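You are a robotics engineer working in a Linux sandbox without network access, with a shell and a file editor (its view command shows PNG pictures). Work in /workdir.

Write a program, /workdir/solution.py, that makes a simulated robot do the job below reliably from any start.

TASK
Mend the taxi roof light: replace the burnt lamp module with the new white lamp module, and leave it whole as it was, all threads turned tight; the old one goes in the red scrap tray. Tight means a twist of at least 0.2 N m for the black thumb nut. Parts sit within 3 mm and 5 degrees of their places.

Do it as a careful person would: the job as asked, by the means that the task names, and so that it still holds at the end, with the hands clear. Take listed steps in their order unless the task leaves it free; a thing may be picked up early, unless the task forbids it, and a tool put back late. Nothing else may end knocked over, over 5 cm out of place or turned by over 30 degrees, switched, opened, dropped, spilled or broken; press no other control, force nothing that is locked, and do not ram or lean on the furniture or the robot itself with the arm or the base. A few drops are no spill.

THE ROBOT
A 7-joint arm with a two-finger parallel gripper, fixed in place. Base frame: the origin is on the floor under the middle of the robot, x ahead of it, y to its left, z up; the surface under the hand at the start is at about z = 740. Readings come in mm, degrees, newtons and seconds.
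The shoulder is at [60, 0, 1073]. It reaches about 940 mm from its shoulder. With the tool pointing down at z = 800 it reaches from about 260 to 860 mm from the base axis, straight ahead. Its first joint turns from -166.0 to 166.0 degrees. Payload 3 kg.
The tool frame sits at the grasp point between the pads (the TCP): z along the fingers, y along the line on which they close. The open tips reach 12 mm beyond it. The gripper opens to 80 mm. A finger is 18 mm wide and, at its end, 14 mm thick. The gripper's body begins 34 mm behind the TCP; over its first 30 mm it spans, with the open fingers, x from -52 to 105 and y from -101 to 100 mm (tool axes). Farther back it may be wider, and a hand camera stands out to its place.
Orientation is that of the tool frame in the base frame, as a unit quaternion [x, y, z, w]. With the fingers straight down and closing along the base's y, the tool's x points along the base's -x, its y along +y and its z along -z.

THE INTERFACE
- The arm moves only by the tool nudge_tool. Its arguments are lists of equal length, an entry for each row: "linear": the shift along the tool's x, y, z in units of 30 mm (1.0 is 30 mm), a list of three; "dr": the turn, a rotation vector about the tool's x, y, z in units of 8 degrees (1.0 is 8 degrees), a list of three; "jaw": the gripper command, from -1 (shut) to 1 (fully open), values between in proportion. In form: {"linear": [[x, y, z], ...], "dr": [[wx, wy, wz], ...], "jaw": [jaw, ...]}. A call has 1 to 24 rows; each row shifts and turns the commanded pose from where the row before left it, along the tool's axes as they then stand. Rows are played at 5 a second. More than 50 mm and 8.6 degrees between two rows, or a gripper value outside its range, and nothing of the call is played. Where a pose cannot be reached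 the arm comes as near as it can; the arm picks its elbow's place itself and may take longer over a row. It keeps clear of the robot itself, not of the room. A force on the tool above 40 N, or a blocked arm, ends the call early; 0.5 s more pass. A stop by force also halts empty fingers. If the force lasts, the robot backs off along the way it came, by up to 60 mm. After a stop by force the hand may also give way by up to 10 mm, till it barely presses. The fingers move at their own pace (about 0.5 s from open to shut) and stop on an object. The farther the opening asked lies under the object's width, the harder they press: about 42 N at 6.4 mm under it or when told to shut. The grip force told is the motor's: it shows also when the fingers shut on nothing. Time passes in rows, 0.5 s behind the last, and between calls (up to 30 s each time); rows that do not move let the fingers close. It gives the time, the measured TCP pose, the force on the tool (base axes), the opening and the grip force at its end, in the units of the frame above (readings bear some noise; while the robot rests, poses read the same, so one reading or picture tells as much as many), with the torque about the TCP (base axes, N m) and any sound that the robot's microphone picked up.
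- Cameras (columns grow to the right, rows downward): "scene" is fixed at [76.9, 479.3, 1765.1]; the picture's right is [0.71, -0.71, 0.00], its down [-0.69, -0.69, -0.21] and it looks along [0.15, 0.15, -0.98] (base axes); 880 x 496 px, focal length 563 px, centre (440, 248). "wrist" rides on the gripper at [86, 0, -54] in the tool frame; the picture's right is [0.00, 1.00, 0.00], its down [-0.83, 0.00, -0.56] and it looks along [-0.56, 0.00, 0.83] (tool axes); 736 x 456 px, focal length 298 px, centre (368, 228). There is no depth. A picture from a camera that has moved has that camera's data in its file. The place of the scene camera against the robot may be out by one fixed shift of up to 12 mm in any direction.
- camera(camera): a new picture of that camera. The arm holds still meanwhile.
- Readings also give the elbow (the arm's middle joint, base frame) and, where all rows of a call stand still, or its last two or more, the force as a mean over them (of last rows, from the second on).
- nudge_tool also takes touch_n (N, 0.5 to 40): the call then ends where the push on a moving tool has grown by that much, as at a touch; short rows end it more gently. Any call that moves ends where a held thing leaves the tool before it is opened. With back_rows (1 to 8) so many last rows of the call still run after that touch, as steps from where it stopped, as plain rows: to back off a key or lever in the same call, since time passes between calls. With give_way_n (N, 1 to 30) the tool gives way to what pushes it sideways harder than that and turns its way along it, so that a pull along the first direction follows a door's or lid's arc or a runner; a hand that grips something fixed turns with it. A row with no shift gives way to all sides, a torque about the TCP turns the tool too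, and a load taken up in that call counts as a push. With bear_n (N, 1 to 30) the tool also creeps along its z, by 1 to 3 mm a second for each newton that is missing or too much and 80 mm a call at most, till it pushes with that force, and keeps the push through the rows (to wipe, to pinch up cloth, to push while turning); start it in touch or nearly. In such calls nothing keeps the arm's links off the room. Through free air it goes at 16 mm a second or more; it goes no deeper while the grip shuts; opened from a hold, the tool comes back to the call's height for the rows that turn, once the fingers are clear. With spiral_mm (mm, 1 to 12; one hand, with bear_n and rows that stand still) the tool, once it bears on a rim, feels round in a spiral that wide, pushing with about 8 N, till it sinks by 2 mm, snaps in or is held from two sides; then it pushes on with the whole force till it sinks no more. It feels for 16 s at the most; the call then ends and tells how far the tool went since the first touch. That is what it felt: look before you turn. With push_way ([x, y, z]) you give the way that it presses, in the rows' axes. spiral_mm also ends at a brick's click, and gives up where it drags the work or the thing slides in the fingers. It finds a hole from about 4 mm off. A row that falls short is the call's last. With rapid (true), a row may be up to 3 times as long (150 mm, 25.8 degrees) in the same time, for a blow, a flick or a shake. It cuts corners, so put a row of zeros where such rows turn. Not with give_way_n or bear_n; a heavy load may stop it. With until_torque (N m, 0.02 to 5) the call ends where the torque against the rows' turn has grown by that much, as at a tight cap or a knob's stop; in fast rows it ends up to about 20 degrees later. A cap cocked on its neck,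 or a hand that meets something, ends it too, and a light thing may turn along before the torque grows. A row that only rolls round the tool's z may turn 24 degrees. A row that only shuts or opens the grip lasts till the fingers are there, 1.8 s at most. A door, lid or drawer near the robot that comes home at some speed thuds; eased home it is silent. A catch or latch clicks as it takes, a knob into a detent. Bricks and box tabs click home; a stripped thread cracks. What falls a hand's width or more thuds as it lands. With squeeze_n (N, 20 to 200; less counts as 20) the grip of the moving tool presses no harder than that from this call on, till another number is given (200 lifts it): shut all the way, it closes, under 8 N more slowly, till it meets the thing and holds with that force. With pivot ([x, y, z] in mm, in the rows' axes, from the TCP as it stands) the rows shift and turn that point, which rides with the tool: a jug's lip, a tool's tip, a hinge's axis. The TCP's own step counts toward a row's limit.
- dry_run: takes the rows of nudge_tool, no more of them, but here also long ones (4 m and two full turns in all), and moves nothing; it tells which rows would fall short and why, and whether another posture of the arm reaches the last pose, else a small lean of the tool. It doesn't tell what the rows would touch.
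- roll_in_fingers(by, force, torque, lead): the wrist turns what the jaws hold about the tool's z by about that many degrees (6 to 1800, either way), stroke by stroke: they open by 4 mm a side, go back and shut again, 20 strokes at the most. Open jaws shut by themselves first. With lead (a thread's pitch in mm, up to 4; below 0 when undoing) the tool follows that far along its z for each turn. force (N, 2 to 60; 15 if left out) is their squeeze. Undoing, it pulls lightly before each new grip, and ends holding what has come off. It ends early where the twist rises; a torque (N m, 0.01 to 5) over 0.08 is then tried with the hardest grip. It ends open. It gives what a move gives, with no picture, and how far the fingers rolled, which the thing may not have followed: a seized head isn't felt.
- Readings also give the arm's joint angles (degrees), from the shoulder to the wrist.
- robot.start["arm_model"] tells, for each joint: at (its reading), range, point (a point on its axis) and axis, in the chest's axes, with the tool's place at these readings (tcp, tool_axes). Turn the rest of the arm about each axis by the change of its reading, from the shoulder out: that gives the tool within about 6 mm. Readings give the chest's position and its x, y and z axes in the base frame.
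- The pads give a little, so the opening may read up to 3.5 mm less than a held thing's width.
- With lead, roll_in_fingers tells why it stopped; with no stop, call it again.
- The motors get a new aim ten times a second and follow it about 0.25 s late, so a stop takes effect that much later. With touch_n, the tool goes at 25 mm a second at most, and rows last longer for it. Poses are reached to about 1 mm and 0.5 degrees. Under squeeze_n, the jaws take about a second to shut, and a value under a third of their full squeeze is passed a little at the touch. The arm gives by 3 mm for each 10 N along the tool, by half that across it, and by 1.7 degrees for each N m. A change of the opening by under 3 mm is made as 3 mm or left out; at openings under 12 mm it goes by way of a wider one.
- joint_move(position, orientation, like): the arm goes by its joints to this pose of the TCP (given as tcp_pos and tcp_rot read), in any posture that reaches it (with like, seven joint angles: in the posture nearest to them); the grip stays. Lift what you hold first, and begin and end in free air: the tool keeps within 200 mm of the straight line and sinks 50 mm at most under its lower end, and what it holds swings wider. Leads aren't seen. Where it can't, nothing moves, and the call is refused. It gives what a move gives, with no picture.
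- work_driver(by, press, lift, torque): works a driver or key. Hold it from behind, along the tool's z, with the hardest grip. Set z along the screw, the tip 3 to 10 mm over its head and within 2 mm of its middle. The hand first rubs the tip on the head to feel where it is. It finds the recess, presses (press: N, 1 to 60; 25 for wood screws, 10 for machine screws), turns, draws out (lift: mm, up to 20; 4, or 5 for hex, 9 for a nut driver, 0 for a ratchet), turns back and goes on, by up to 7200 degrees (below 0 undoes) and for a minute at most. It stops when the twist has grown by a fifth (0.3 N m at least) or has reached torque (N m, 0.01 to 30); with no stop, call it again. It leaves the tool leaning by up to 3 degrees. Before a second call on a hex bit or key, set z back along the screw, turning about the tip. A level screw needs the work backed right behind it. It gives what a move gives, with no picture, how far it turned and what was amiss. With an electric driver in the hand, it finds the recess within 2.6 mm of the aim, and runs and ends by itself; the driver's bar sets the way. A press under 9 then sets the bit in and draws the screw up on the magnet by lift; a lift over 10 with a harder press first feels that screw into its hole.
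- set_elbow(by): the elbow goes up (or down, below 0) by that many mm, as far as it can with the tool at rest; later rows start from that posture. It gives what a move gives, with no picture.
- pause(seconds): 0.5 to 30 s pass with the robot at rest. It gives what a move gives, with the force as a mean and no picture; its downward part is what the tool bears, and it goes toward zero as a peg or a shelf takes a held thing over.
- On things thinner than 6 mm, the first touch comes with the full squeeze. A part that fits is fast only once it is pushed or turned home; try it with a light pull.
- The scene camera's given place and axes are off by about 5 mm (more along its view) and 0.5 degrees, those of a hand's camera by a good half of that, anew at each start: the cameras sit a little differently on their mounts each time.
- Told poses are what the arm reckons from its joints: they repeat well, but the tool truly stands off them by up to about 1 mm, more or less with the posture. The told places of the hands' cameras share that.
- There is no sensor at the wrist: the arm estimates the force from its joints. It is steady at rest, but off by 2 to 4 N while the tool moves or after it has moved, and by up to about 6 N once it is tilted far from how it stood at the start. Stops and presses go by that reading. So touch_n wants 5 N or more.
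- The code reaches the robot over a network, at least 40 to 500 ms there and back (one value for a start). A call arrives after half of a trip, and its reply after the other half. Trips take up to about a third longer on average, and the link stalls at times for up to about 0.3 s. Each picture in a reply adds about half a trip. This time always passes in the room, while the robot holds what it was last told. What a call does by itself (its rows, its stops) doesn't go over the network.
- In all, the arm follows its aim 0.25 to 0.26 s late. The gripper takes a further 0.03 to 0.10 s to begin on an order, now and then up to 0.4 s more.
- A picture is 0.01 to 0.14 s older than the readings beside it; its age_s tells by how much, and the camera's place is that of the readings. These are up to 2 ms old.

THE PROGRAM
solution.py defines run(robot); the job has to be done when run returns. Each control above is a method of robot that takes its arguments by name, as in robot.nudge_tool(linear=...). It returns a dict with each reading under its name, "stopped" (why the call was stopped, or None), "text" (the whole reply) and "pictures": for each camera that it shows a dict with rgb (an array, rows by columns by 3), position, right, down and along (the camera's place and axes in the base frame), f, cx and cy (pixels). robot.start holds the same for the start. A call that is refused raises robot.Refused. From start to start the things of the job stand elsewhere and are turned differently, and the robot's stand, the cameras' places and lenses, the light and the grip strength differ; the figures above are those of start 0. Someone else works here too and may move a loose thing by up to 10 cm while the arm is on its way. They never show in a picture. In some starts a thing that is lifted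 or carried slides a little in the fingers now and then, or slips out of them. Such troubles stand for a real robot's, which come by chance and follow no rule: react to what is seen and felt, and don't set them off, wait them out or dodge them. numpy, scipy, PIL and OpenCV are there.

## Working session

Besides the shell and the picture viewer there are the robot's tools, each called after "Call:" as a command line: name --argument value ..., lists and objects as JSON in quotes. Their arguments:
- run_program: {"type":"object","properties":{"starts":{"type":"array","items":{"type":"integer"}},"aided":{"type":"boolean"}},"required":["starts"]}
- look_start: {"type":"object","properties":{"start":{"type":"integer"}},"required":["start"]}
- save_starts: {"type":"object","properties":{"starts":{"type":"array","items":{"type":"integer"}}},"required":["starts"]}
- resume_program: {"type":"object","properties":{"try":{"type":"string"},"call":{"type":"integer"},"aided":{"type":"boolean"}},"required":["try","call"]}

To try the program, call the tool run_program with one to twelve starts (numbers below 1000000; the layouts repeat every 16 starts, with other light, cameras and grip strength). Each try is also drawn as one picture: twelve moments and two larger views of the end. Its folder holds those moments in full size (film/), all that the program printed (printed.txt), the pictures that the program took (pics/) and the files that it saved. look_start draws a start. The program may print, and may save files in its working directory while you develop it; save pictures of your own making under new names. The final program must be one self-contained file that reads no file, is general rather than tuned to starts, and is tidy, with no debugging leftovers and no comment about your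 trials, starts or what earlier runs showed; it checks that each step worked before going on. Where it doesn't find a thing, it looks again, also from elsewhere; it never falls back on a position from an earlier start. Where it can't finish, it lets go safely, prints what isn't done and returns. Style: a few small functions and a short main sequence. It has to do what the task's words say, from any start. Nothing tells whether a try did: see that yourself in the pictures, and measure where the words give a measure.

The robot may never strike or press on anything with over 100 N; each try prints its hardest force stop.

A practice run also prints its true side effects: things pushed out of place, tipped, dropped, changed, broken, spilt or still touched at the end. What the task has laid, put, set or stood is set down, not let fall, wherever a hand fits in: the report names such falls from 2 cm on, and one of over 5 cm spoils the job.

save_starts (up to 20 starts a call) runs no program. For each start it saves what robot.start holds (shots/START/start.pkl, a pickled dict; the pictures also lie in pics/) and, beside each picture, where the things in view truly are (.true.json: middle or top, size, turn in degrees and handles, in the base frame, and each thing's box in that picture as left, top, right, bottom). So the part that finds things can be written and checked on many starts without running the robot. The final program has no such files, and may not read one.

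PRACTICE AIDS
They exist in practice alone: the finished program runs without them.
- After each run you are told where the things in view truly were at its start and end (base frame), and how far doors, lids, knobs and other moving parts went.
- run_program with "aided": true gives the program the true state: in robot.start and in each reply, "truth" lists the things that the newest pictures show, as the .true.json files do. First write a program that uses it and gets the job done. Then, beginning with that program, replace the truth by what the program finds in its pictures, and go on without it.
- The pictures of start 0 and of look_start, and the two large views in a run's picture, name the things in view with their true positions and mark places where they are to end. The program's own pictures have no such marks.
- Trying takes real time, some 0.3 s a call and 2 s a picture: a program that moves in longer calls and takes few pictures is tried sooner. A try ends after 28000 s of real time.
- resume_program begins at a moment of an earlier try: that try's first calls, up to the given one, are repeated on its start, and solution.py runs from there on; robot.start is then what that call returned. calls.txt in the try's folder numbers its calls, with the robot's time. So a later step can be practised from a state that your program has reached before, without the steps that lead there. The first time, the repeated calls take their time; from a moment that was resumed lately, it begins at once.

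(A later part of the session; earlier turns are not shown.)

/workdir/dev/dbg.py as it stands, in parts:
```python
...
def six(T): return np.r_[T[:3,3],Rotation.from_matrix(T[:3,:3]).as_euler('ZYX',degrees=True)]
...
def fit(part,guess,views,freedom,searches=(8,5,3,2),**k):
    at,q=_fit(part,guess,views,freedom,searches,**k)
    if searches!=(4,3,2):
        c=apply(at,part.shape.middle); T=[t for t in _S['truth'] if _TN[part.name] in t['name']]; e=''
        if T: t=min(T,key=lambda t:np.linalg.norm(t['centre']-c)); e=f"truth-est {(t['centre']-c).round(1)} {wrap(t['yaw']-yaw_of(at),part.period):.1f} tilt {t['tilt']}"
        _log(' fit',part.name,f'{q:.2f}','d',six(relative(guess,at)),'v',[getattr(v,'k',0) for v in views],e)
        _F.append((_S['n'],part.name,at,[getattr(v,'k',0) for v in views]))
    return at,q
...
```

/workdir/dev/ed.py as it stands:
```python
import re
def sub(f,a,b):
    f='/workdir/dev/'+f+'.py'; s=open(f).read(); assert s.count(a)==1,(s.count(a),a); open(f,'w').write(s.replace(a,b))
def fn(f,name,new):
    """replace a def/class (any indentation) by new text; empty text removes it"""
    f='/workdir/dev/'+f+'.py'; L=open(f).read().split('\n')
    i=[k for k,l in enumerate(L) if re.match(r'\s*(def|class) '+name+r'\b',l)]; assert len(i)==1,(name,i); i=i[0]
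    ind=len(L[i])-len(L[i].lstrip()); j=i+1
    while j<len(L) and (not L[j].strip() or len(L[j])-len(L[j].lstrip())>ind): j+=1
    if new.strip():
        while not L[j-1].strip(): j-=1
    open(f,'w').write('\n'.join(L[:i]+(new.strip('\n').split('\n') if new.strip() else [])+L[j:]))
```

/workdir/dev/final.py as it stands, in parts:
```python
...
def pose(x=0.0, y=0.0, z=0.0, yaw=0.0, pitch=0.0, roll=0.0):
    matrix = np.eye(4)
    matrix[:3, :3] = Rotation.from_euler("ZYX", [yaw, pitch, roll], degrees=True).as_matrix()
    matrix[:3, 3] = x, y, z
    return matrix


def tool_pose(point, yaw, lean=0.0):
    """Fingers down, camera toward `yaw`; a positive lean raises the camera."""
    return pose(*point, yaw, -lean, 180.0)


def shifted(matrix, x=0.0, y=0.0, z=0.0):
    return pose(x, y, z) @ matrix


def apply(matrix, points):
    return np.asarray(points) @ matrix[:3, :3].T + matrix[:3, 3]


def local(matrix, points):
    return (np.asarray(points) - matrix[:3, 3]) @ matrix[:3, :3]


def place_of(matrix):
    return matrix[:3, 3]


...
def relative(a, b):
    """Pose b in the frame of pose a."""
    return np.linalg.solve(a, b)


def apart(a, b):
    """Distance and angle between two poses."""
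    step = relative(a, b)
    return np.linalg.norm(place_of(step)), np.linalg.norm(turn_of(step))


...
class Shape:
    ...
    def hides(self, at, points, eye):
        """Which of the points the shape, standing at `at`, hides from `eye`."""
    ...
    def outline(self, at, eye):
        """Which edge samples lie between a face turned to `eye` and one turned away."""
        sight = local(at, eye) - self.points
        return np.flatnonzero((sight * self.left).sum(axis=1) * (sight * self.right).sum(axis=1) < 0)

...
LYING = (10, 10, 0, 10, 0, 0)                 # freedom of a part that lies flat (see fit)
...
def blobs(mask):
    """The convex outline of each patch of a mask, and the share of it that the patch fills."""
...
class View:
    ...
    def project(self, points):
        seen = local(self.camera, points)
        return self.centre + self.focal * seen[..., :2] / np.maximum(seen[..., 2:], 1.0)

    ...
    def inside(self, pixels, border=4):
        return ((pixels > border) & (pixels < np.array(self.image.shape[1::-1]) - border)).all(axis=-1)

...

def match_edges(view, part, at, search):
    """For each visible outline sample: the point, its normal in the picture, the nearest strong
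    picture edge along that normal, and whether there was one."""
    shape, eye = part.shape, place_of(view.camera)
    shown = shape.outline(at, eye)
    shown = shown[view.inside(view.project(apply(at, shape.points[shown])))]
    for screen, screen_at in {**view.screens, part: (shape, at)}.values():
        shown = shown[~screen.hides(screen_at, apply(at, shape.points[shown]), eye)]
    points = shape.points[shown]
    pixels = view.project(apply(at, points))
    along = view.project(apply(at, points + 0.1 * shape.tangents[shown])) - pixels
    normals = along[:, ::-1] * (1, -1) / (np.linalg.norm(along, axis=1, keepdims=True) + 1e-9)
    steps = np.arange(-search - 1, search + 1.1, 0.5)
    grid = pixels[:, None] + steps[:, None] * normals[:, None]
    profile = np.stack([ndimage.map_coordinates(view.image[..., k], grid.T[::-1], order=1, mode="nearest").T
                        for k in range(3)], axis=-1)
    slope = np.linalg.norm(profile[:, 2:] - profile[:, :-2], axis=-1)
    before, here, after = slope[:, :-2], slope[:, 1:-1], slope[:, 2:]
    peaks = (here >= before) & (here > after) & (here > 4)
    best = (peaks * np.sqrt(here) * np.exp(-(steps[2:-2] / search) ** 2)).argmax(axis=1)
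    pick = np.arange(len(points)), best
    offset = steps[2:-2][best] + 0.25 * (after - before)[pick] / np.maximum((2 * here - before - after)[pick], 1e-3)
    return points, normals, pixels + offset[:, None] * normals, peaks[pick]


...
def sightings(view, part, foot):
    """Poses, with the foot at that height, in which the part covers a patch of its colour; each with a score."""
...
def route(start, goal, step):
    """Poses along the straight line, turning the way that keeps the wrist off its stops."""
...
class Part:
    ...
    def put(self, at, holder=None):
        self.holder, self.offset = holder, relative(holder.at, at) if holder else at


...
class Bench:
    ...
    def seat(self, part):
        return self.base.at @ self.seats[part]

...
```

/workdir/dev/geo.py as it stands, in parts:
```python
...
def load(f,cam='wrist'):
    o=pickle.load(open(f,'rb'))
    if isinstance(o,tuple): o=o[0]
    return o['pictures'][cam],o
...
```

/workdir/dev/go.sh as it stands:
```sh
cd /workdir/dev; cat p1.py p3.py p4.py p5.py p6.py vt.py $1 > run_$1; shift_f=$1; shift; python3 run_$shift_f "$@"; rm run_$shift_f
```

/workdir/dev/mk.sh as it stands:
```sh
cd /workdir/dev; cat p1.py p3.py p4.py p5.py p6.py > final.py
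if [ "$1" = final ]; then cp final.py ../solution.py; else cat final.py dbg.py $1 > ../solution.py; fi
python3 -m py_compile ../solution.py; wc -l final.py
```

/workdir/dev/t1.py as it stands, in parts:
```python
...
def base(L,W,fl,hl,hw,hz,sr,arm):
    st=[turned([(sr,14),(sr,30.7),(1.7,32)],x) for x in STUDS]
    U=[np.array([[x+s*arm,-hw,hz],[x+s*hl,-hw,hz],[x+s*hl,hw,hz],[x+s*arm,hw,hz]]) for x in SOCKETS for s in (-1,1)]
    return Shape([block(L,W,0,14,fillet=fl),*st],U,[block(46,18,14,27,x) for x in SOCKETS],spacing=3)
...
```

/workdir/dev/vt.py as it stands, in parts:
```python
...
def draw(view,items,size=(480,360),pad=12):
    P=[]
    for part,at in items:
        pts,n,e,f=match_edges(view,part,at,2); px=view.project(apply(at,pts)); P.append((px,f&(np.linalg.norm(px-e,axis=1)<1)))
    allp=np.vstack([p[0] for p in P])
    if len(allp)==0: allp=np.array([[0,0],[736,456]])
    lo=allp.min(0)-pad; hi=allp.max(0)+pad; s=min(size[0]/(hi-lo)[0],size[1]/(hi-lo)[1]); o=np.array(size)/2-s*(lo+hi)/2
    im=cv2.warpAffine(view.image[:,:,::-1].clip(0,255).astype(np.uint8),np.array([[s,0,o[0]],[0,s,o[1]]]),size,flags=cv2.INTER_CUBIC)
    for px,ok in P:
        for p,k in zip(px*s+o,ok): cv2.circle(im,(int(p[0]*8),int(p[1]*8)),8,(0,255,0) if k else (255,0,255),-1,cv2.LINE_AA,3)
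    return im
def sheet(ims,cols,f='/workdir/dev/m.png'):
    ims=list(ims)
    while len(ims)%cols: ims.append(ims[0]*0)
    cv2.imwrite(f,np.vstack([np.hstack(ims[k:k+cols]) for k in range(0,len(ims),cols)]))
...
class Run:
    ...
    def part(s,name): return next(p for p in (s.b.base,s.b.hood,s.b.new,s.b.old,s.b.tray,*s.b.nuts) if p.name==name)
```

```bash
cd /workdir/runs; sed "s/  */ /g; s/\[ /[/g; s/, / /g" 015_start1/log.txt | grep -E "open|shut|cw|undo|floor" | cut -d' ' -f4- | awk '{$2="";$3=""; print}' | cut -c1-110 | awk 'NR<30 || NR>40 || NR%3==0'
```

```text
open   -0.6 -17.82] T [-0.13 0.1 -0.08] F [0.4 0.7 -1.3] w 36.3 0.1
shut   -0.6 -17.94] T [-0.45 0.14 -0.08] F [0.6 -0.8 -0.3] w 27.1 43.5
cw   -0.5 -14.96] T [-0.23 0.07 -0.02] F [0.4 1.9 -1.7] w 27.1 42.9
cw   -0.5 -11.75] T [0.29 -0.04 0.05] F [-2.1 1.1 -1.5] w 27.1 42.9
cw   -0.5 -8.99] T [0.27 -0.13 0.01] F [0.5 -4.8 0.3] w 26.7 43.2
cw   -0.4 -5.65] T [-0.17 -0.03 0.04] F [1.2 -0.9 0.3] w 26.4 42.5
cw   -0.4 -2.65] T [0.27 -0.16 -0.04] F [-0.5 1.8 -0.6] w 26.1 42.7
cw   -0.4 0.14] T [0.2 0.03 0.21] F [0.5 -2.2 0.8] w 26.1 43.1
cw   -0.3 2.59] T [-0.18 0.25 0.13] F [1.2 -3.3 0.2] w 25.7 43.5
cw   -0.3 5.87] T [0.1 0.08 0.0] F [-0.4 2.1 -0.4] w 26.1 42.6
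cw   -0.3 8.68] T [-0.16 0.1 0.12] F [0.4 1.3 -0.4] w 26.1 42.4
cw   -0.3 11.65] T [-0.12 0.24 0.43] F [0.5 -1.4 0.3] w 26.1 43.0
cw   -0.3 14.77] T [0.24 -0.19 0.29] F [-0.8 -0.5 -1.0] w 26.1 43.2
cw   -0.2 17.52] T [-0.15 0.32 0.37] F [0.6 0.2 -0.1] w 26.1 43.2
open   1.8 -17.94] T [0.03 0.21 -0.01] F [1.1 0.5 -0.6] w 36.0 0.1
shut   1.8 -18.28] T [0.16 0.1 0.25] F [0.5 0.3 -0.6] w 26.1 43.1
cw   1.8 -15.53] T [-0.35 0.21 0.25] F [1.3 1.7 -0.1] w 26.1 42.6
cw   1.8 -12.43] T [-0.28 0.19 0.23] F [-0.5 0.3 -0.1] w 26.4 43.5
cw   1.9 -9.44] T [0.13 0.05 0.19] F [0.1 1.9 -1.4] w 26.7 42.7
cw   1.9 -6.46] T [-0.24 0.19 0.23] F [0.8 -2.8 0.6] w 26.7 42.9
cw   2. -3.33] T [0.17 -0.03 0.32] F [0.5 -1.6 -0.9] w 27.1 42.8
cw   2.1 -0.2 ] T [-0.09 -0.06 0.03] F [-0.2 2.5 -1.8] w 27.1 42.8
cw   2.1 2.7 ] T [-0.37 0.17 0.17] F [1.2 -3.7 0.5] w 27.1 43.4
cw   2.2 5.98] T [-0.4 0.15 0.02] F [-0.4 1.2 -0.6] w 27.1 42.9
cw   2.2 8.82] T [0.22 -0.07 0.03] F [0.5 -2.9 0.2] w 26.7 42.9
cw   2.3 12.27] T [-0.08 0.19 -0.07] F [-1.4 -3.6 1.3] w 26.4 43.0
cw   2.3 15.35] T [0.21 0.08 -0.03] F [-2.3 -4.7 0.3] w 26.1 42.6
cw   2.4 17.74] T [-0.36 0.34 0.0] F [0.6 -2.9 -1.3] w 26.1 43.7
ccw   2.3 15.6 ] T [0.31 0.0 -0.24] F [-1.1 0.2 -1.6] w 26.1 43.7
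ccw   2.6 12.6 ] T [-0.01 0.09 -0.28] F [0.0 -3.8 -0.1] w 26.1 42.9
ccw   2.7 3.53] T [0.18 0.08 -0.18] F [0.8 -2.4 -0.6] w 26.1 43.2
ccw   2.3 -5.76] T [-0.16 -0.07 -0.06] F [-0.9 1.6 -0.4] w 26.1 42.8
ccw   2.1 -14.61] T [-0.31 0.1 -0.09] F [0.7 -0.5 -1.0] w 26.1 43.2
undo   -0. -18.05] T [0.11 0.23 -0.1] F [0.9 1.2 -3.1] w 26.1 42.3
undo   -0.1 -17.94] T [0.23 0.29 0.03] F [0.8 -0.2 -0.9] w 26.1 43.0
undo   0.3 -18.05] T [0.27 0.39 -0.05] F [1.4 -0.1 -3.1] w 26.1 42.2
open   0.3 -19.89] T [-0.06 0.16 0.04] F [0.9 0.6 -0.9] w 36.0 0.1
shut   0.3 -19.89] T [0.08 0.24 0.01] F [0.9 0.0 -0.8] w 26.1 42.5
cw   0.4 -9.68] T [0.14 0.19 -0.01] F [0.7 -0.5 -1.1] w 26.1 42.5
cw   0.4 0.25] T [0.14 0.08 -0.02] F [0.7 -0.1 -1.3] w 26.1 43.4
cw   0.4 10.12] T [0.28 0.21 -0.03] F [1.1 -2.6 -0.7] w 26.1 43.1
cw   0.4 20.06] T [0.25 0.02 0.1] F [-0.1 -2.2 -0.6] w 26.1 42.8
open   -0.2 -20. ] T [-0.03 0.22 -0.07] F [1.0 0.8 -0.9] w 36.0 0.1
shut   -0.1 -20. ] T [-0.05 0.23 -0.06] F [1.0 0.5 -1.1] w 26.1 43.3
cw   -0.1 -10.03] T [0.03 0.18 0.04] F [1.4 -1.0 -0.6] w 26.4 42.3
cw   -0. 0.14] T [-0.11 0.04 -0.01] F [-0.3 -2.3 -0.2] w 26.1 42.7
cw   -0. 10.24] T [-0.07 0.1 -0.01] F [0.0 -3.1 -0.2] w 26.1 43.1
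cw   -0. 20.06] T [-0.25 0.23 -0.03] F [0.0 -1.9 -0.4] w 26.4 42.9
open   -0. -20.23] T [-0.04 0.09 -0.07] F [1.2 1.0 -0.7] w 36.3 0.1
shut   -0. -20.23] T [-0.05 0.09 -0.07] F [1.2 1.1 -0.6] w 26.7 42.9
cw   -0. -10.25] T [0.05 0.22 -0.1] F [1.8 -0.2 0.1] w 26.7 43.0
cw   -0.1 -0.44] T [0.22 0.19 -0.01] F [1.3 -1.8 1.4] w 26.7 43.2
cw   -0.1 9.87] T [-0.01 0.04 -0.09] F [0.1 2.4 -0.6] w 26.4 43.1
cw   -0. 19.59] T [-0.18 0.14 -0.1] F [-2.3 3.0 -0.9] w 26.1 42.8
open   0.6 -19.89] T [-0.11 0.13 0.1] F [1.3 0.5 0.2] w 36.0 0.1
shut   0.6 -19.66] T [0.21 0.23 -0.05] F [1.1 -0.3 0.1] w 26.1 42.4
cw   0.6 -10.14] T [0.05 0.07 0.01] F [3.6 -1.7 1.5] w 25.7 43.4
cw   0.6 0.03] T [0.06 0.1 0.28] F [-0.2 -2.0 0.6] w 25.7 43.4
cw   0.6 9.62] T [0.15 -0.06 0.16] F [0.2 -1.4 0.6] w 26.1 42.8
cw   0.6 19.59] T [0.28 -0.33 0.36] F [0.0 -0.4 -0.3] w 26.1 43.3
open   -0.4 -19.89] T [-0.02 0.06 0.07] F [1.3 0.5 -0.1] w 36.0 0.0
shut   -0.3 -19.89] T [0.16 -0.06 0.08] F [0.7 0.8 -0.1] w 25.7 42.8
cw   -0.3 -10.6 ] T [-0.18 0.16 0.17] F [0.8 -1.7 0.8] w 26.4 42.6
cw   -0.2 -0.31] T [0.32 0.05 0.09] F [3.2 -3.1 -0.5] w 27.1 42.7
cw   -0.2 9.98] T [0.08 0.04 -0.13] F [-1.7 -2.5 -0.2] w 26.4 42.8
cw   -0.1 19.44] T [0.01 0.04 0.25] F [0.7 -2.7 -0.3] w 26.1 43.3
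open   -0.2 -20. ] T [0.01 0.19 -0.15] F [1.1 0.8 -0.1] w 36.0 0.0
shut   -0.3 -19.89] T [0.26 0.25 -0.24] F [0.4 -0.3 0.9] w 26.1 43.3
cw   -0.2 -10.71] T [-0.28 0.3 0.1] F [1.2 0.0 0.8] w 26.4 43.2
cw   -0.5 -0.31] T [-0.38 0.26 0.12] F [4.2 -2.8 0.3] w 27.1 43.0
cw   -0.5 9.98] T [-0.37 0.18 -0.13] F [0.4 1.5 -1.4] w 26.7 42.6
cw   -0.4 19.7 ] T [-0.02 0.12 0.29] F [1.3 -4.2 -0.1] w 25.7 43.0
open   -0. -19.77] T [-0.09 0.2 -0.16] F [1.1 1.8 -0.9] w 36.0 0.1
shut   0.1 -19.66] T [0.08 0.25 -0.24] F [0.9 3.3 -0.9] w 26.1 42.4
cw   0.2 -10.48] T [0.13 0.03 0.19] F [-0.1 2.5 -0.8] w 26.1 43.5
cw   0.4 -0.09] T [-0.36 0.16 -0.01] F [1.9 -3.0 0.7] w 27.1 43.0
cw   0.4 10.35] T [-0.14 0.23 -0.24] F [0.8 -2.1 0.4] w 26.7 43.4
cw   0.4 19.95] T [-0.13 0.15 -0.11] F [1.9 2.0 -0.8] w 25.7 43.0
floor   [0.46 -1.43 8.4 0.26] T [-0.01 -0.6 -0.18] F [1.0 -2.0 7.1] w 36.0 0.1
floor   [-0.73 -0.27 9.2 19.95] T [0.13 0.06 -0.05] F [0.4 -3.1 4.1] w 35.6 0.1
floor   [275.61 -0.36 1.5 -0.56] T [-0.02 0.16 -0.03] F [0.8 0.2 -0.5] w 36.0 0.0
floor   [276.54 0.17 1.4 19.95] T [-0.1 0.19 -0.1] F [1.6 0.6 0.6] w 36.0 0.1
```

```bash
cd /workdir/dev; cat > x2.py <<'EOF'

def _run(robot):
    b=Bench(robot); arm=b.arm; rng=np.random.default_rng(0); C=[arm.at]; rec=[]
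    play=arm.play
    def p(rows,**k):
        for s,_ in rows: C[0]=C[0]@s
        return play(rows,**k)
    arm.play=p
    def go(goal,step,gain):
        off=relative(arm.at,C[0]); g=goal@pose(*(S[0]+gain*(six(off)-S[0])))
        S[0]=S[0]+gain*(six(off)-S[0]); P=route(C[0],g,step); arm.play([(relative(a,c),80) for a,c in zip(P,P[1:])])
        tr.append((six(relative(goal,arm.at)),six(relative(goal,C[0]))))
    for t in range(14):
        x,y,yaw=rng.uniform(150,350),rng.uniform(560,700),rng.uniform(-100,10)
        T=tool_pose((x,y,900),yaw); A=shifted(T,*rng.normal(size=2)*50,40)@pose(yaw=rng.normal()*10)
        for name,plan in dict(A=[(10,5,1),(6,5,1),(4,5,1),(2.5,5,1),(0,1.5,1)],B=[(10,5,0),(0,1.5,0)],C=[(20,5,0),(15,2,.6),(10,2,.6),(5,2,.6),(0,1.5,.6)],D=[(20,5,0),(10,1.5,0),(0,1.5,1)]).items():
            S=[np.zeros(6)]; tr=[]; go(A,25,0); go(shifted(T,z=40),25,0)
            for h,st,g in plan: go(shifted(T,z=h),st,g)
            rec.append((name,np.array(tr)))
    _pk.dump(rec,open('rec.pkl','wb'))
EOF
sh mk.sh x2.py
```

```text
1109 final.py
```

Call:
run_program --starts '[1,4]' --aided true

```text
start 1: the program ran to its end; ended at 523 s after 322 calls; force stops 0; side effects: none; picture: runs/016_start1/film.png
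truly, at the start (base frame, mm): roof light base middle [290.0, 710.0, 756.0], turned -19.0 degrees; yellow taxi hood middle [290.0, 710.0, 789.0], turned -19.0 degrees; white lamp module middle [70.0, 694.0, 747.0], turned 172.0 degrees; black thumb nut middle [160.0, 756.0, 767.0], turned -19.0 degrees; black thumb nut middle [420.0, 664.0, 767.0], turned -19.0 degrees; red scrap tray top [567.0, 582.0, 744.0], turned -72.0 degrees; red scrap tray middle [567.0, 582.0, 757.0], turned -72.0 degrees
truly, at the end (base frame, mm): roof light base middle [290.0, 710.0, 756.0], turned -19.0 degrees; yellow taxi hood middle [290.0, 710.0, 789.0], turned -19.0 degrees; white lamp module middle [70.0, 694.0, 747.0], turned 172.0 degrees; black thumb nut middle [160.0, 756.0, 767.0], turned -19.0 degrees; black thumb nut middle [420.0, 664.0, 767.0], turned -19.0 degrees; red scrap tray top [567.0, 582.0, 744.0], turned -72.0 degrees; red scrap tray middle [567.0, 582.0, 757.0], turned -72.0 degrees; roof light leaflet middle [525.0, 945.0, 873.0], turned -51.0 degrees

start 4: the program ran to its end; ended at 545 s after 322 calls; force stops 0; side effects: none; picture: runs/016_start4/film.png
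truly, at the start (base frame, mm): roof light base middle [269.0, 692.0, 756.0], turned -42.0 degrees; yellow taxi hood middle [269.0, 692.0, 789.0], turned -42.0 degrees; white lamp module middle [202.0, 605.0, 747.0], turned -54.0 degrees; black thumb nut middle [167.0, 784.0, 767.0], turned -42.0 degrees; black thumb nut middle [371.0, 599.0, 767.0], turned -42.0 degrees; red scrap tray top [528.0, 515.0, 744.0], turned -117.0 degrees
truly, at the end (base frame, mm): roof light base middle [269.0, 692.0, 756.0], turned -42.0 degrees; yellow taxi hood middle [269.0, 692.0, 789.0], turned -42.0 degrees; white lamp module middle [202.0, 605.0, 747.0], turned -54.0 degrees; black thumb nut middle [167.0, 784.0, 767.0], turned -42.0 degrees; black thumb nut middle [371.0, 599.0, 767.0], turned -42.0 degrees; red scrap tray top [528.0, 515.0, 744.0], turned -117.0 degrees; red scrap tray middle [528.0, 515.0, 757.0], turned -117.0 degrees; roof light leaflet middle [488.0, 889.0, 873.0], turned -45.0 degrees
```

```bash
cd /workdir/runs; python3 -c "
import pickle,numpy as np
np.set_printoptions(precision=2,suppress=True,linewidth=200)
for s in (1,4):
    rec=pickle.load(open(f'016_start{s}/rec.pkl','rb'))
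    for n in 'ABCD':
        E=np.array([r for k,r in rec if k==n]); print(s,n,'rms xy by step',np.sqrt((E[:,1:,0,:2]**2).mean((0,2))),'last',np.sqrt((E[:,-1,0]**2).mean(0)),'max',abs(E[:,-1,0,:2]).max().round(2))
for k,r in rec[8:16]: print(k,'meas y',r[1:,0,1],'cmd y',r[1:,1,1],'| x',r[1:,0,0],r[1:,1,0])
"
```

```text
1 A rms xy by step [2.87 0.4  0.42 0.4  0.46 0.34] last [0.27 0.39 0.47 0.17 0.23 0.2 ] max 0.86
1 B rms xy by step [2.8  2.63 2.82] last [1.82 3.56 2.86 0.48 0.16 0.15] max 10.39
1 C rms xy by step [2.89 2.86 1.15 0.63 0.37 0.3 ] last [0.22 0.35 0.47 0.13 0.22 0.15] max 0.66
1 D rms xy by step [2.83 2.84 2.85 0.4 ] last [0.45 0.35 0.58 0.2  0.11 0.11] max 0.81
4 A rms xy by step [3.67 0.5  0.38 0.53 0.51 0.54] last [0.61 0.46 0.59 0.14 0.2  0.22] max 1.27
4 B rms xy by step [3.69 3.65 3.57] last [2.61 4.32 1.98 0.96 0.19 0.2 ] max 12.91
4 C rms xy by step [3.7  3.69 1.45 0.66 0.36 0.31] last [0.28 0.34 0.42 0.13 0.17 0.17] max 0.71
4 D rms xy by step [3.66 3.6  3.59 0.4 ] last [0.42 0.39 0.45 0.12 0.18 0.18] max 0.89
A meas y [ 0.25  0.54  0.35 -0.72  0.45  0.54] cmd y [ 0.   -0.25 -0.79 -1.14 -0.42 -0.87] | x [-0.1  -0.32 -0.38  0.82 -0.35 -0.32] [-0.    0.1   0.42  0.8  -0.02  0.33]
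B meas y [0.88 0.76 0.82] cmd y [-0. -0. -0.] | x [ 0.23 -0.34 -0.22] [0. 0. 0.]
C meas y [ 1.05  1.33  0.54 -0.66  0.59 -0.06] cmd y [-0.   -0.   -0.8  -1.12 -0.72 -1.08] | x [-0.56 -0.14 -0.32 -0.22  0.13 -0.11] [-0.    0.    0.08  0.28  0.41  0.33]
D meas y [ 0.47  0.51  0.65 -0.35] cmd y [ 0.   -0.   -0.   -0.66] | x [-0.13 -0.22  0.26  0.11] [-0.    0.    0.   -0.26]
A meas y [ 0.07 -0.07 -0.04  0.13 -0.26  0.04] cmd y [-0.   -0.07 -0.01  0.04 -0.1   0.17] | x [ 0.59  0.07 -0.13  0.09  0.04 -0.02] [ 0.   -0.59 -0.66 -0.53 -0.62 -0.67]
B meas y [ 0.28  0.13 -0.1 ] cmd y [-0. -0. -0.] | x [0.51 0.09 0.37] [-0. -0. -0.]
C meas y [ 0.31 -0.21 -0.19 -0.26  0.33  0.32] cmd y [-0.   -0.    0.13  0.24  0.4   0.2 ] | x [0.32 0.45 0.26 0.04 0.12 0.22] [ 0.   -0.   -0.27 -0.42 -0.45 -0.52]
D meas y [-0.46 -0.51 -0.36 -0.3 ] cmd y [-0.   -0.   -0.    0.36] | x [0.02 0.42 0.03 0.34] [ 0.   -0.   -0.   -0.03]
```

```bash
cd /workdir/dev; cat > e2.py <<'EOF'
from ed import *
fn('p3','match_edges','''
def match_edges(view, part, placed, search):
    """For each visible outline sample: the point, its normal in the picture, the nearest strong picture
    edge along that normal, best one where the part's colour ends, and whether there was one."""
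    (shape, at), eye = placed[part], place_of(view.camera)
    shown = shape.outline(at, eye)
    shown = shown[view.inside(view.project(apply(at, shape.points[shown])))]
    for screen, screen_at in {**view.screens, **placed}.values():
        shown = shown[~screen.hides(screen_at, apply(at, shape.points[shown]), eye)]
    points = apply(at, shape.points[shown])
    pixels = view.project(points)
    along, outward = (view.project(points + 0.1 * way[shown] @ at[:3, :3].T) - pixels
                      for way in (shape.tangents, shape.left + shape.right))
    normals = along[:, ::-1] * (1, -1) / (np.linalg.norm(along, axis=1, keepdims=True) + 1e-9)
    normals[(normals * outward).sum(axis=1) < 0] *= -1
    steps = np.arange(-search - 2, search + 2.1, 0.5)
    grid = (pixels[:, None] + steps[:, None] * normals[:, None]).T[::-1]
    *rgb, own = (ndimage.map_coordinates(layer, grid, float, order=1, mode="nearest").T
                 for layer in (*view.image.transpose(2, 0, 1), view.colours[part.colour]))
    slope = 2 * np.linalg.norm(np.gradient(rgb, axis=2), axis=0)
    before, here, after = slope[:, 3:-5], slope[:, 4:-4], slope[:, 5:-3]
    peaks = (here >= before) & (here > after) & (here > 4)
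    fitting = 0.2 + own[:, :-8] * (1 - 0.7 * own[:, 8:])
    best = (peaks * fitting * np.sqrt(here) * np.exp(-(steps[4:-4] / search) ** 2)).argmax(axis=1)
    pick = np.arange(len(points)), best
    offset = steps[4:-4][best] + 0.25 * (after - before)[pick] / np.maximum((2 * here - before - after)[pick], 1e-3)
    return points, normals, pixels + offset[:, None] * normals, peaks[pick]
''')
fn('p3','fit','''
def fit(part, guess, views, freedom, searches=(8, 5, 3, 2), riders=(), mount_freedom=None):
    """Refine a pose till the part's outline, and that of its riders, lies on the pictures' edges.

    `freedom` is the expected error in x, y, z, yaw, pitch and roll; with `mount_freedom` the camera's
    seat on its mount is fitted too. Returns the pose and the share of the outline that was confirmed."""
    def posed(change):
        if mount_freedom:
            for view, camera in zip(views, cameras):
                view.camera = camera @ pose(*change[6:] * mount_freedom)
        return guess @ pose(*change[:6] * freedom)

    def misses(change):
        move = posed(change) @ np.linalg.inv(at)
        return np.concatenate([((view.project(apply(move, points)) - edge) * normals).sum(axis=1)[found]
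                               for view, points, normals, edge, found in matches])

    cameras = [view.camera for view in views]
    change = np.zeros(12 if mount_freedom else 6)
    for search in searches:
        at = posed(change)
        placed = {part: (part.shape, at), **{rider: (rider.shape, at @ rider.offset) for rider in riders}}
        matches = [(view, *match_edges(view, member, placed, search)) for view in views for member in placed]
        for _ in range(3):
            weights = 1 / np.hypot(1, 4 * misses(change) / search)
            change = least_squares(lambda c: np.concatenate([weights * misses(c), c]), change, method="lm").x
    samples = sum(len(match[1]) for match in matches)
    return posed(change), np.sum(abs(misses(change)) < 1.0) / max(samples, 12)
''')
sub('vt','pts,n,e,f=match_edges(view,part,at,2); px=view.project(apply(at,pts))','pts,n,e,f=match_edges(view,part,{p:(p.shape,a) for p,a in items},2); px=view.project(pts)')
EOF
python3 e2.py; cat > a5.py <<'EOF'
rng=np.random.default_rng(0)
for s in map(int,sys.argv[1:]):
    R=Run(14,s); n,name,at0,ks=R.F[1]; b=R.b; out=[]
    if len(R.F[2][3])==2: ks=ks+R.F[2][3]
    for t in range(3):
        views=[R.view(k,np.eye(4)) for k in ks]; at=views[0].screens[b.base][1]@pose(*rng.normal(size=2)*4*(t>0),0,rng.normal()*(t>0)); b.base.put(at)
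        for p in b.light[1:]: p.put(b.seat(p),b.base)
        t0=time.time(); at,q=fit(b.base,at,views,LYING,(24,16,10,6,4,3,2,2),b.light[1:],(3,3,4,.4,.4,.4))
        M=relative(views[0].told,views[0].camera); out.append(six(M))
    # predicted shift of the point between the finger tips
    v=views[0]; P=apply(v.tool,(0,0,12)); used=R.view(R.F[2][3][0]); Mu=relative(used.told,used.camera)
    sh=local(v.tool,apply(v.told@M,local(v.told@Mu,P)))-(0,0,12)
    ys=[];qs=[]
    for n,name,a,k in R.F[3:]:
        if name=="light's base" and len(k)==2 and len(qs)<6: qs.append(fit(b.base,a,[R.view(j,M) for j in k],LYING)[1])
        if name in('new module','burnt module','thumb nut') and np.linalg.norm(local(R.V[k[0]]['tool'],a[:3,3]))<30 and len(ys)<6:
            v=R.view(k[0],M); p=min(b.nuts,key=lambda p:apart(p.at,a)[0]) if 'nut' in name else R.part(name); ys.append(local(v.tool,fit(p,a,[v],(3,3,3,5,5,0))[0][:3,3])[1])
    print(s,f'{q:.2f}',out[0],'spread',np.ptp(out,axis=0).max().round(2),'shift',sh,'inhand y',np.array(ys),'q',np.array(qs),flush=True)
EOF
cp a5.py a5b.py; sh go.sh a5.py 0 1 2 3 4 5 > o1.txt 2>&1 & sh go.sh a5b.py 7 8 9 10 11 13 > o2.txt 2>&1; wait; cat o1.txt o2.txt
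```

```text
0 0.93 [-1.44 -1.14  0.92  0.13 -0.07 -0.29] spread 0.0 shift [-0.11 -0.21 -0.52] inhand y [ 0.9   0.5   0.59 -0.65  0.32 -0.21] q [1.   1.   0.95 0.93 0.94 0.94]
1 0.94 [-0.69 -0.74  0.08 -0.09 -0.16 -0.16] spread 0.0 shift [-0.69 -0.5  -0.4 ] inhand y [ 0.43  0.55  0.48  0.18  0.58 -0.03] q [1.   0.98 0.98 0.98 0.98 0.97]
2 0.95 [2.57 0.3  5.88 0.09 0.22 0.06] spread 0.01 shift [-3.47  2.92  4.79] inhand y [] q []
3 0.94 [ 1.18  0.16 -0.57 -0.39  0.07  0.06] spread 0.0 shift [ 0.07 -0.1  -0.26] inhand y [0.82 0.85 0.91 1.09 0.6  0.48] q [1.   1.   0.94 0.97 0.95 0.95]
4 0.92 [-7.16 -2.29 -0.99 -0.04  0.05 -0.22] spread 0.0 shift [-0.24  0.1   0.14] inhand y [ 0.04  0.39 -0.06  0.31 -0.17  0.28] q [0.98 0.99 0.97 0.96 0.97 0.94]
5 0.95 [ 0.73 -0.1   0.41 -0.12  0.35 -0.16] spread 0.0 shift [-0.54 -1.54 -0.82] inhand y [] q [0.98 0.99 0.98 0.98 0.98 0.97]
7 0.94 [-0.   -0.78  4.84  0.05  0.03  0.19] spread 0.03 shift [-1.86  0.02  4.73] inhand y [] q []
8 0.96 [-0.33 -0.29  6.68 -0.16 -0.29 -0.07] spread 0.0 shift [-0.03  0.28 -0.49] inhand y [-0.06  0.    0.07 -1.58 -0.64 -0.2 ] q [1.   0.99 0.99 0.97 0.95 0.95]
9 0.92 [ 2.06  0.36 -1.07  0.55 -0.4   0.04] spread 0.0 shift [-0.58  2.48 -0.46] inhand y [] q [1.   0.99 0.98 0.99 1.   0.99]
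10 0.91 [ 2.58 -0.67 -5.26 -0.32 -0.1  -0.28] spread 0.0 shift [-0.62 -0.3   0.61] inhand y [ 0.05  0.16 -0.13  0.62 -0.16  0.31] q [0.99 0.95 0.98 0.96 0.92 0.92]
11 0.95 [ 1.21  1.66 -4.08  0.19  0.07  0.2 ] spread 0.0 shift [-0.01 -0.06  0.23] inhand y [ 0.17  0.02 -0.37 -0.56 -0.47 -0.16] q [0.99 0.99 0.97 0.93 0.94 0.96]
13 0.94 [ 1.77  3.14  0.87 -0.22 -0.24 -0.11] spread 0.0 shift [-4.03 -0.43 -0.98] inhand y [-0.54  0.58  0.16  0.77  0.87  0.7 ] q [0.98 0.98 1.   0.98 0.97 0.97]
```

```bash
cd /workdir/dev; f(){ sed "s/truth-est/T/; s/tilt/t/; s/ cpu[0-9]*//; s/light's //; s/  */ /g; s/\[ /[/g"; }; grep -B3 -m1 "nowhere" ../runs/014_start3/log.txt | f;  awk '/return_light/{p=1} p' ../runs/014_start3/log.txt | grep -E "fit|slide|search" | f | cut -c1-130 | head -12; cat > a6.py <<'EOF'
import re
R=Run(14,3); L=open(R.dir+'/log.txt').read().split('\n'); n=int(next(l for l in L if 'nowhere' in l).split()[0])
ks=[k for k in R.V if k<=n][-10:]; ims=[]
for k in ks[:4]:
    v=R.view(k); print(k,[(round(s,2),six(a)) for s,a in sightings(v,R.b.hood,754)],[(round(f,2),cv2.contourArea(h)) for h,f in blobs(v.colours['yellow']) if cv2.contourArea(h)>1000])
    im=v.image[:,:,::-1].clip(0,255).astype(np.uint8).copy(); cv2.drawContours(im,cv2.findContours(v.colours['yellow'].astype(np.uint8),cv2.RETR_LIST,cv2.CHAIN_APPROX_NONE)[0],-1,(255,0,255)); ims.append(cv2.resize(im,(640,380)))
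sheet(ims[:2],2)
EOF
sh go.sh a6.py
```

```text
 112 255.8 measure base
 117 262.1 fit base 0.67 d [-0.19 -0.43 0. 0.19 0. 0. ] v [115, 117] T [0.4 -0.1 0. ] 0.3 t 0
 117 262.1 search hood 754.00
 134 279.3 !! search Trouble('the hood is nowhere to be seen')
 640 1330.8 fit base 0.75 d [-0.04 -0.82 0. -0.3 0. 0. ] v [638, 640] T [0.2 0.2 0. ] -0.3 t 0
 640 1330.8 slide_light [295.39 689.06 740. -92.94 0. 0. ]
 644 1334.6 fit base 0.00 d [-0. 0. 0. 0. 0. 0.] v [644] T [0.2 0.2 0. ] -0.3 t 0
 658 1354.1 fit base 0.69 d [0.39 -0.34 0. 0.21 0. 0. ] v [656, 658] T [0.6 0.3 0. ] -0.2 t 0
 658 1354.1 search hood 754.00
 665 1359.3 = search [303.95 706.12 754. -92.71 0. 0. ] [464.2, 604.1, 1053.6] F [-2.2, -0.3, 1.0] w 70.0 0.0
 670 1366.5 fit base 0.82 d [2.49 -8.6 0. -0.42 0. 0. ] v [668, 670] T [-0.2 -15. 0. ] 0.1 t 0
 670 1366.5 slide_light [295.39 689.06 740. -92.94 0. 0. ]
 674 1370.2 fit base 0.00 d [-0. 0. 0. -0. 0. 0.] v [674] T [-0.2 -15. 0. ] 0.1 t 0
 692 1391.3 fit base 0.71 d [4.37 -0.1 0. -0.05 0. 0. ] v [690, 692] T [-1.2 -11.9 0. ] 0.0 t 0
 692 1391.3 slide_light [295.39 689.06 740. -92.94 0. 0. ]
 696 1395.8 fit base 0.00 d [-0. 0. 0. 0. 0. 0.] v [696] T [-1.2 -11.9 0. ] 0.0 t 0
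120 [(np.float64(0.25), array([271.57, 636.64, 754.  ,  95.48,   0.  ,   0.  ]))] [(0.88, 2241.0), (0.95, 12661.5)]
121 [] []
123 [(np.float64(0.21), array([272.63, 636.48, 754.  ,  95.34,   0.  ,   0.  ]))] [(0.84, 1763.5), (0.97, 16220.0)]
124 [(np.float64(0.4), array([284.22, 618.99, 754.  ,  95.67,   0.  ,   0.  ]))] [(0.95, 6144.5)]
```

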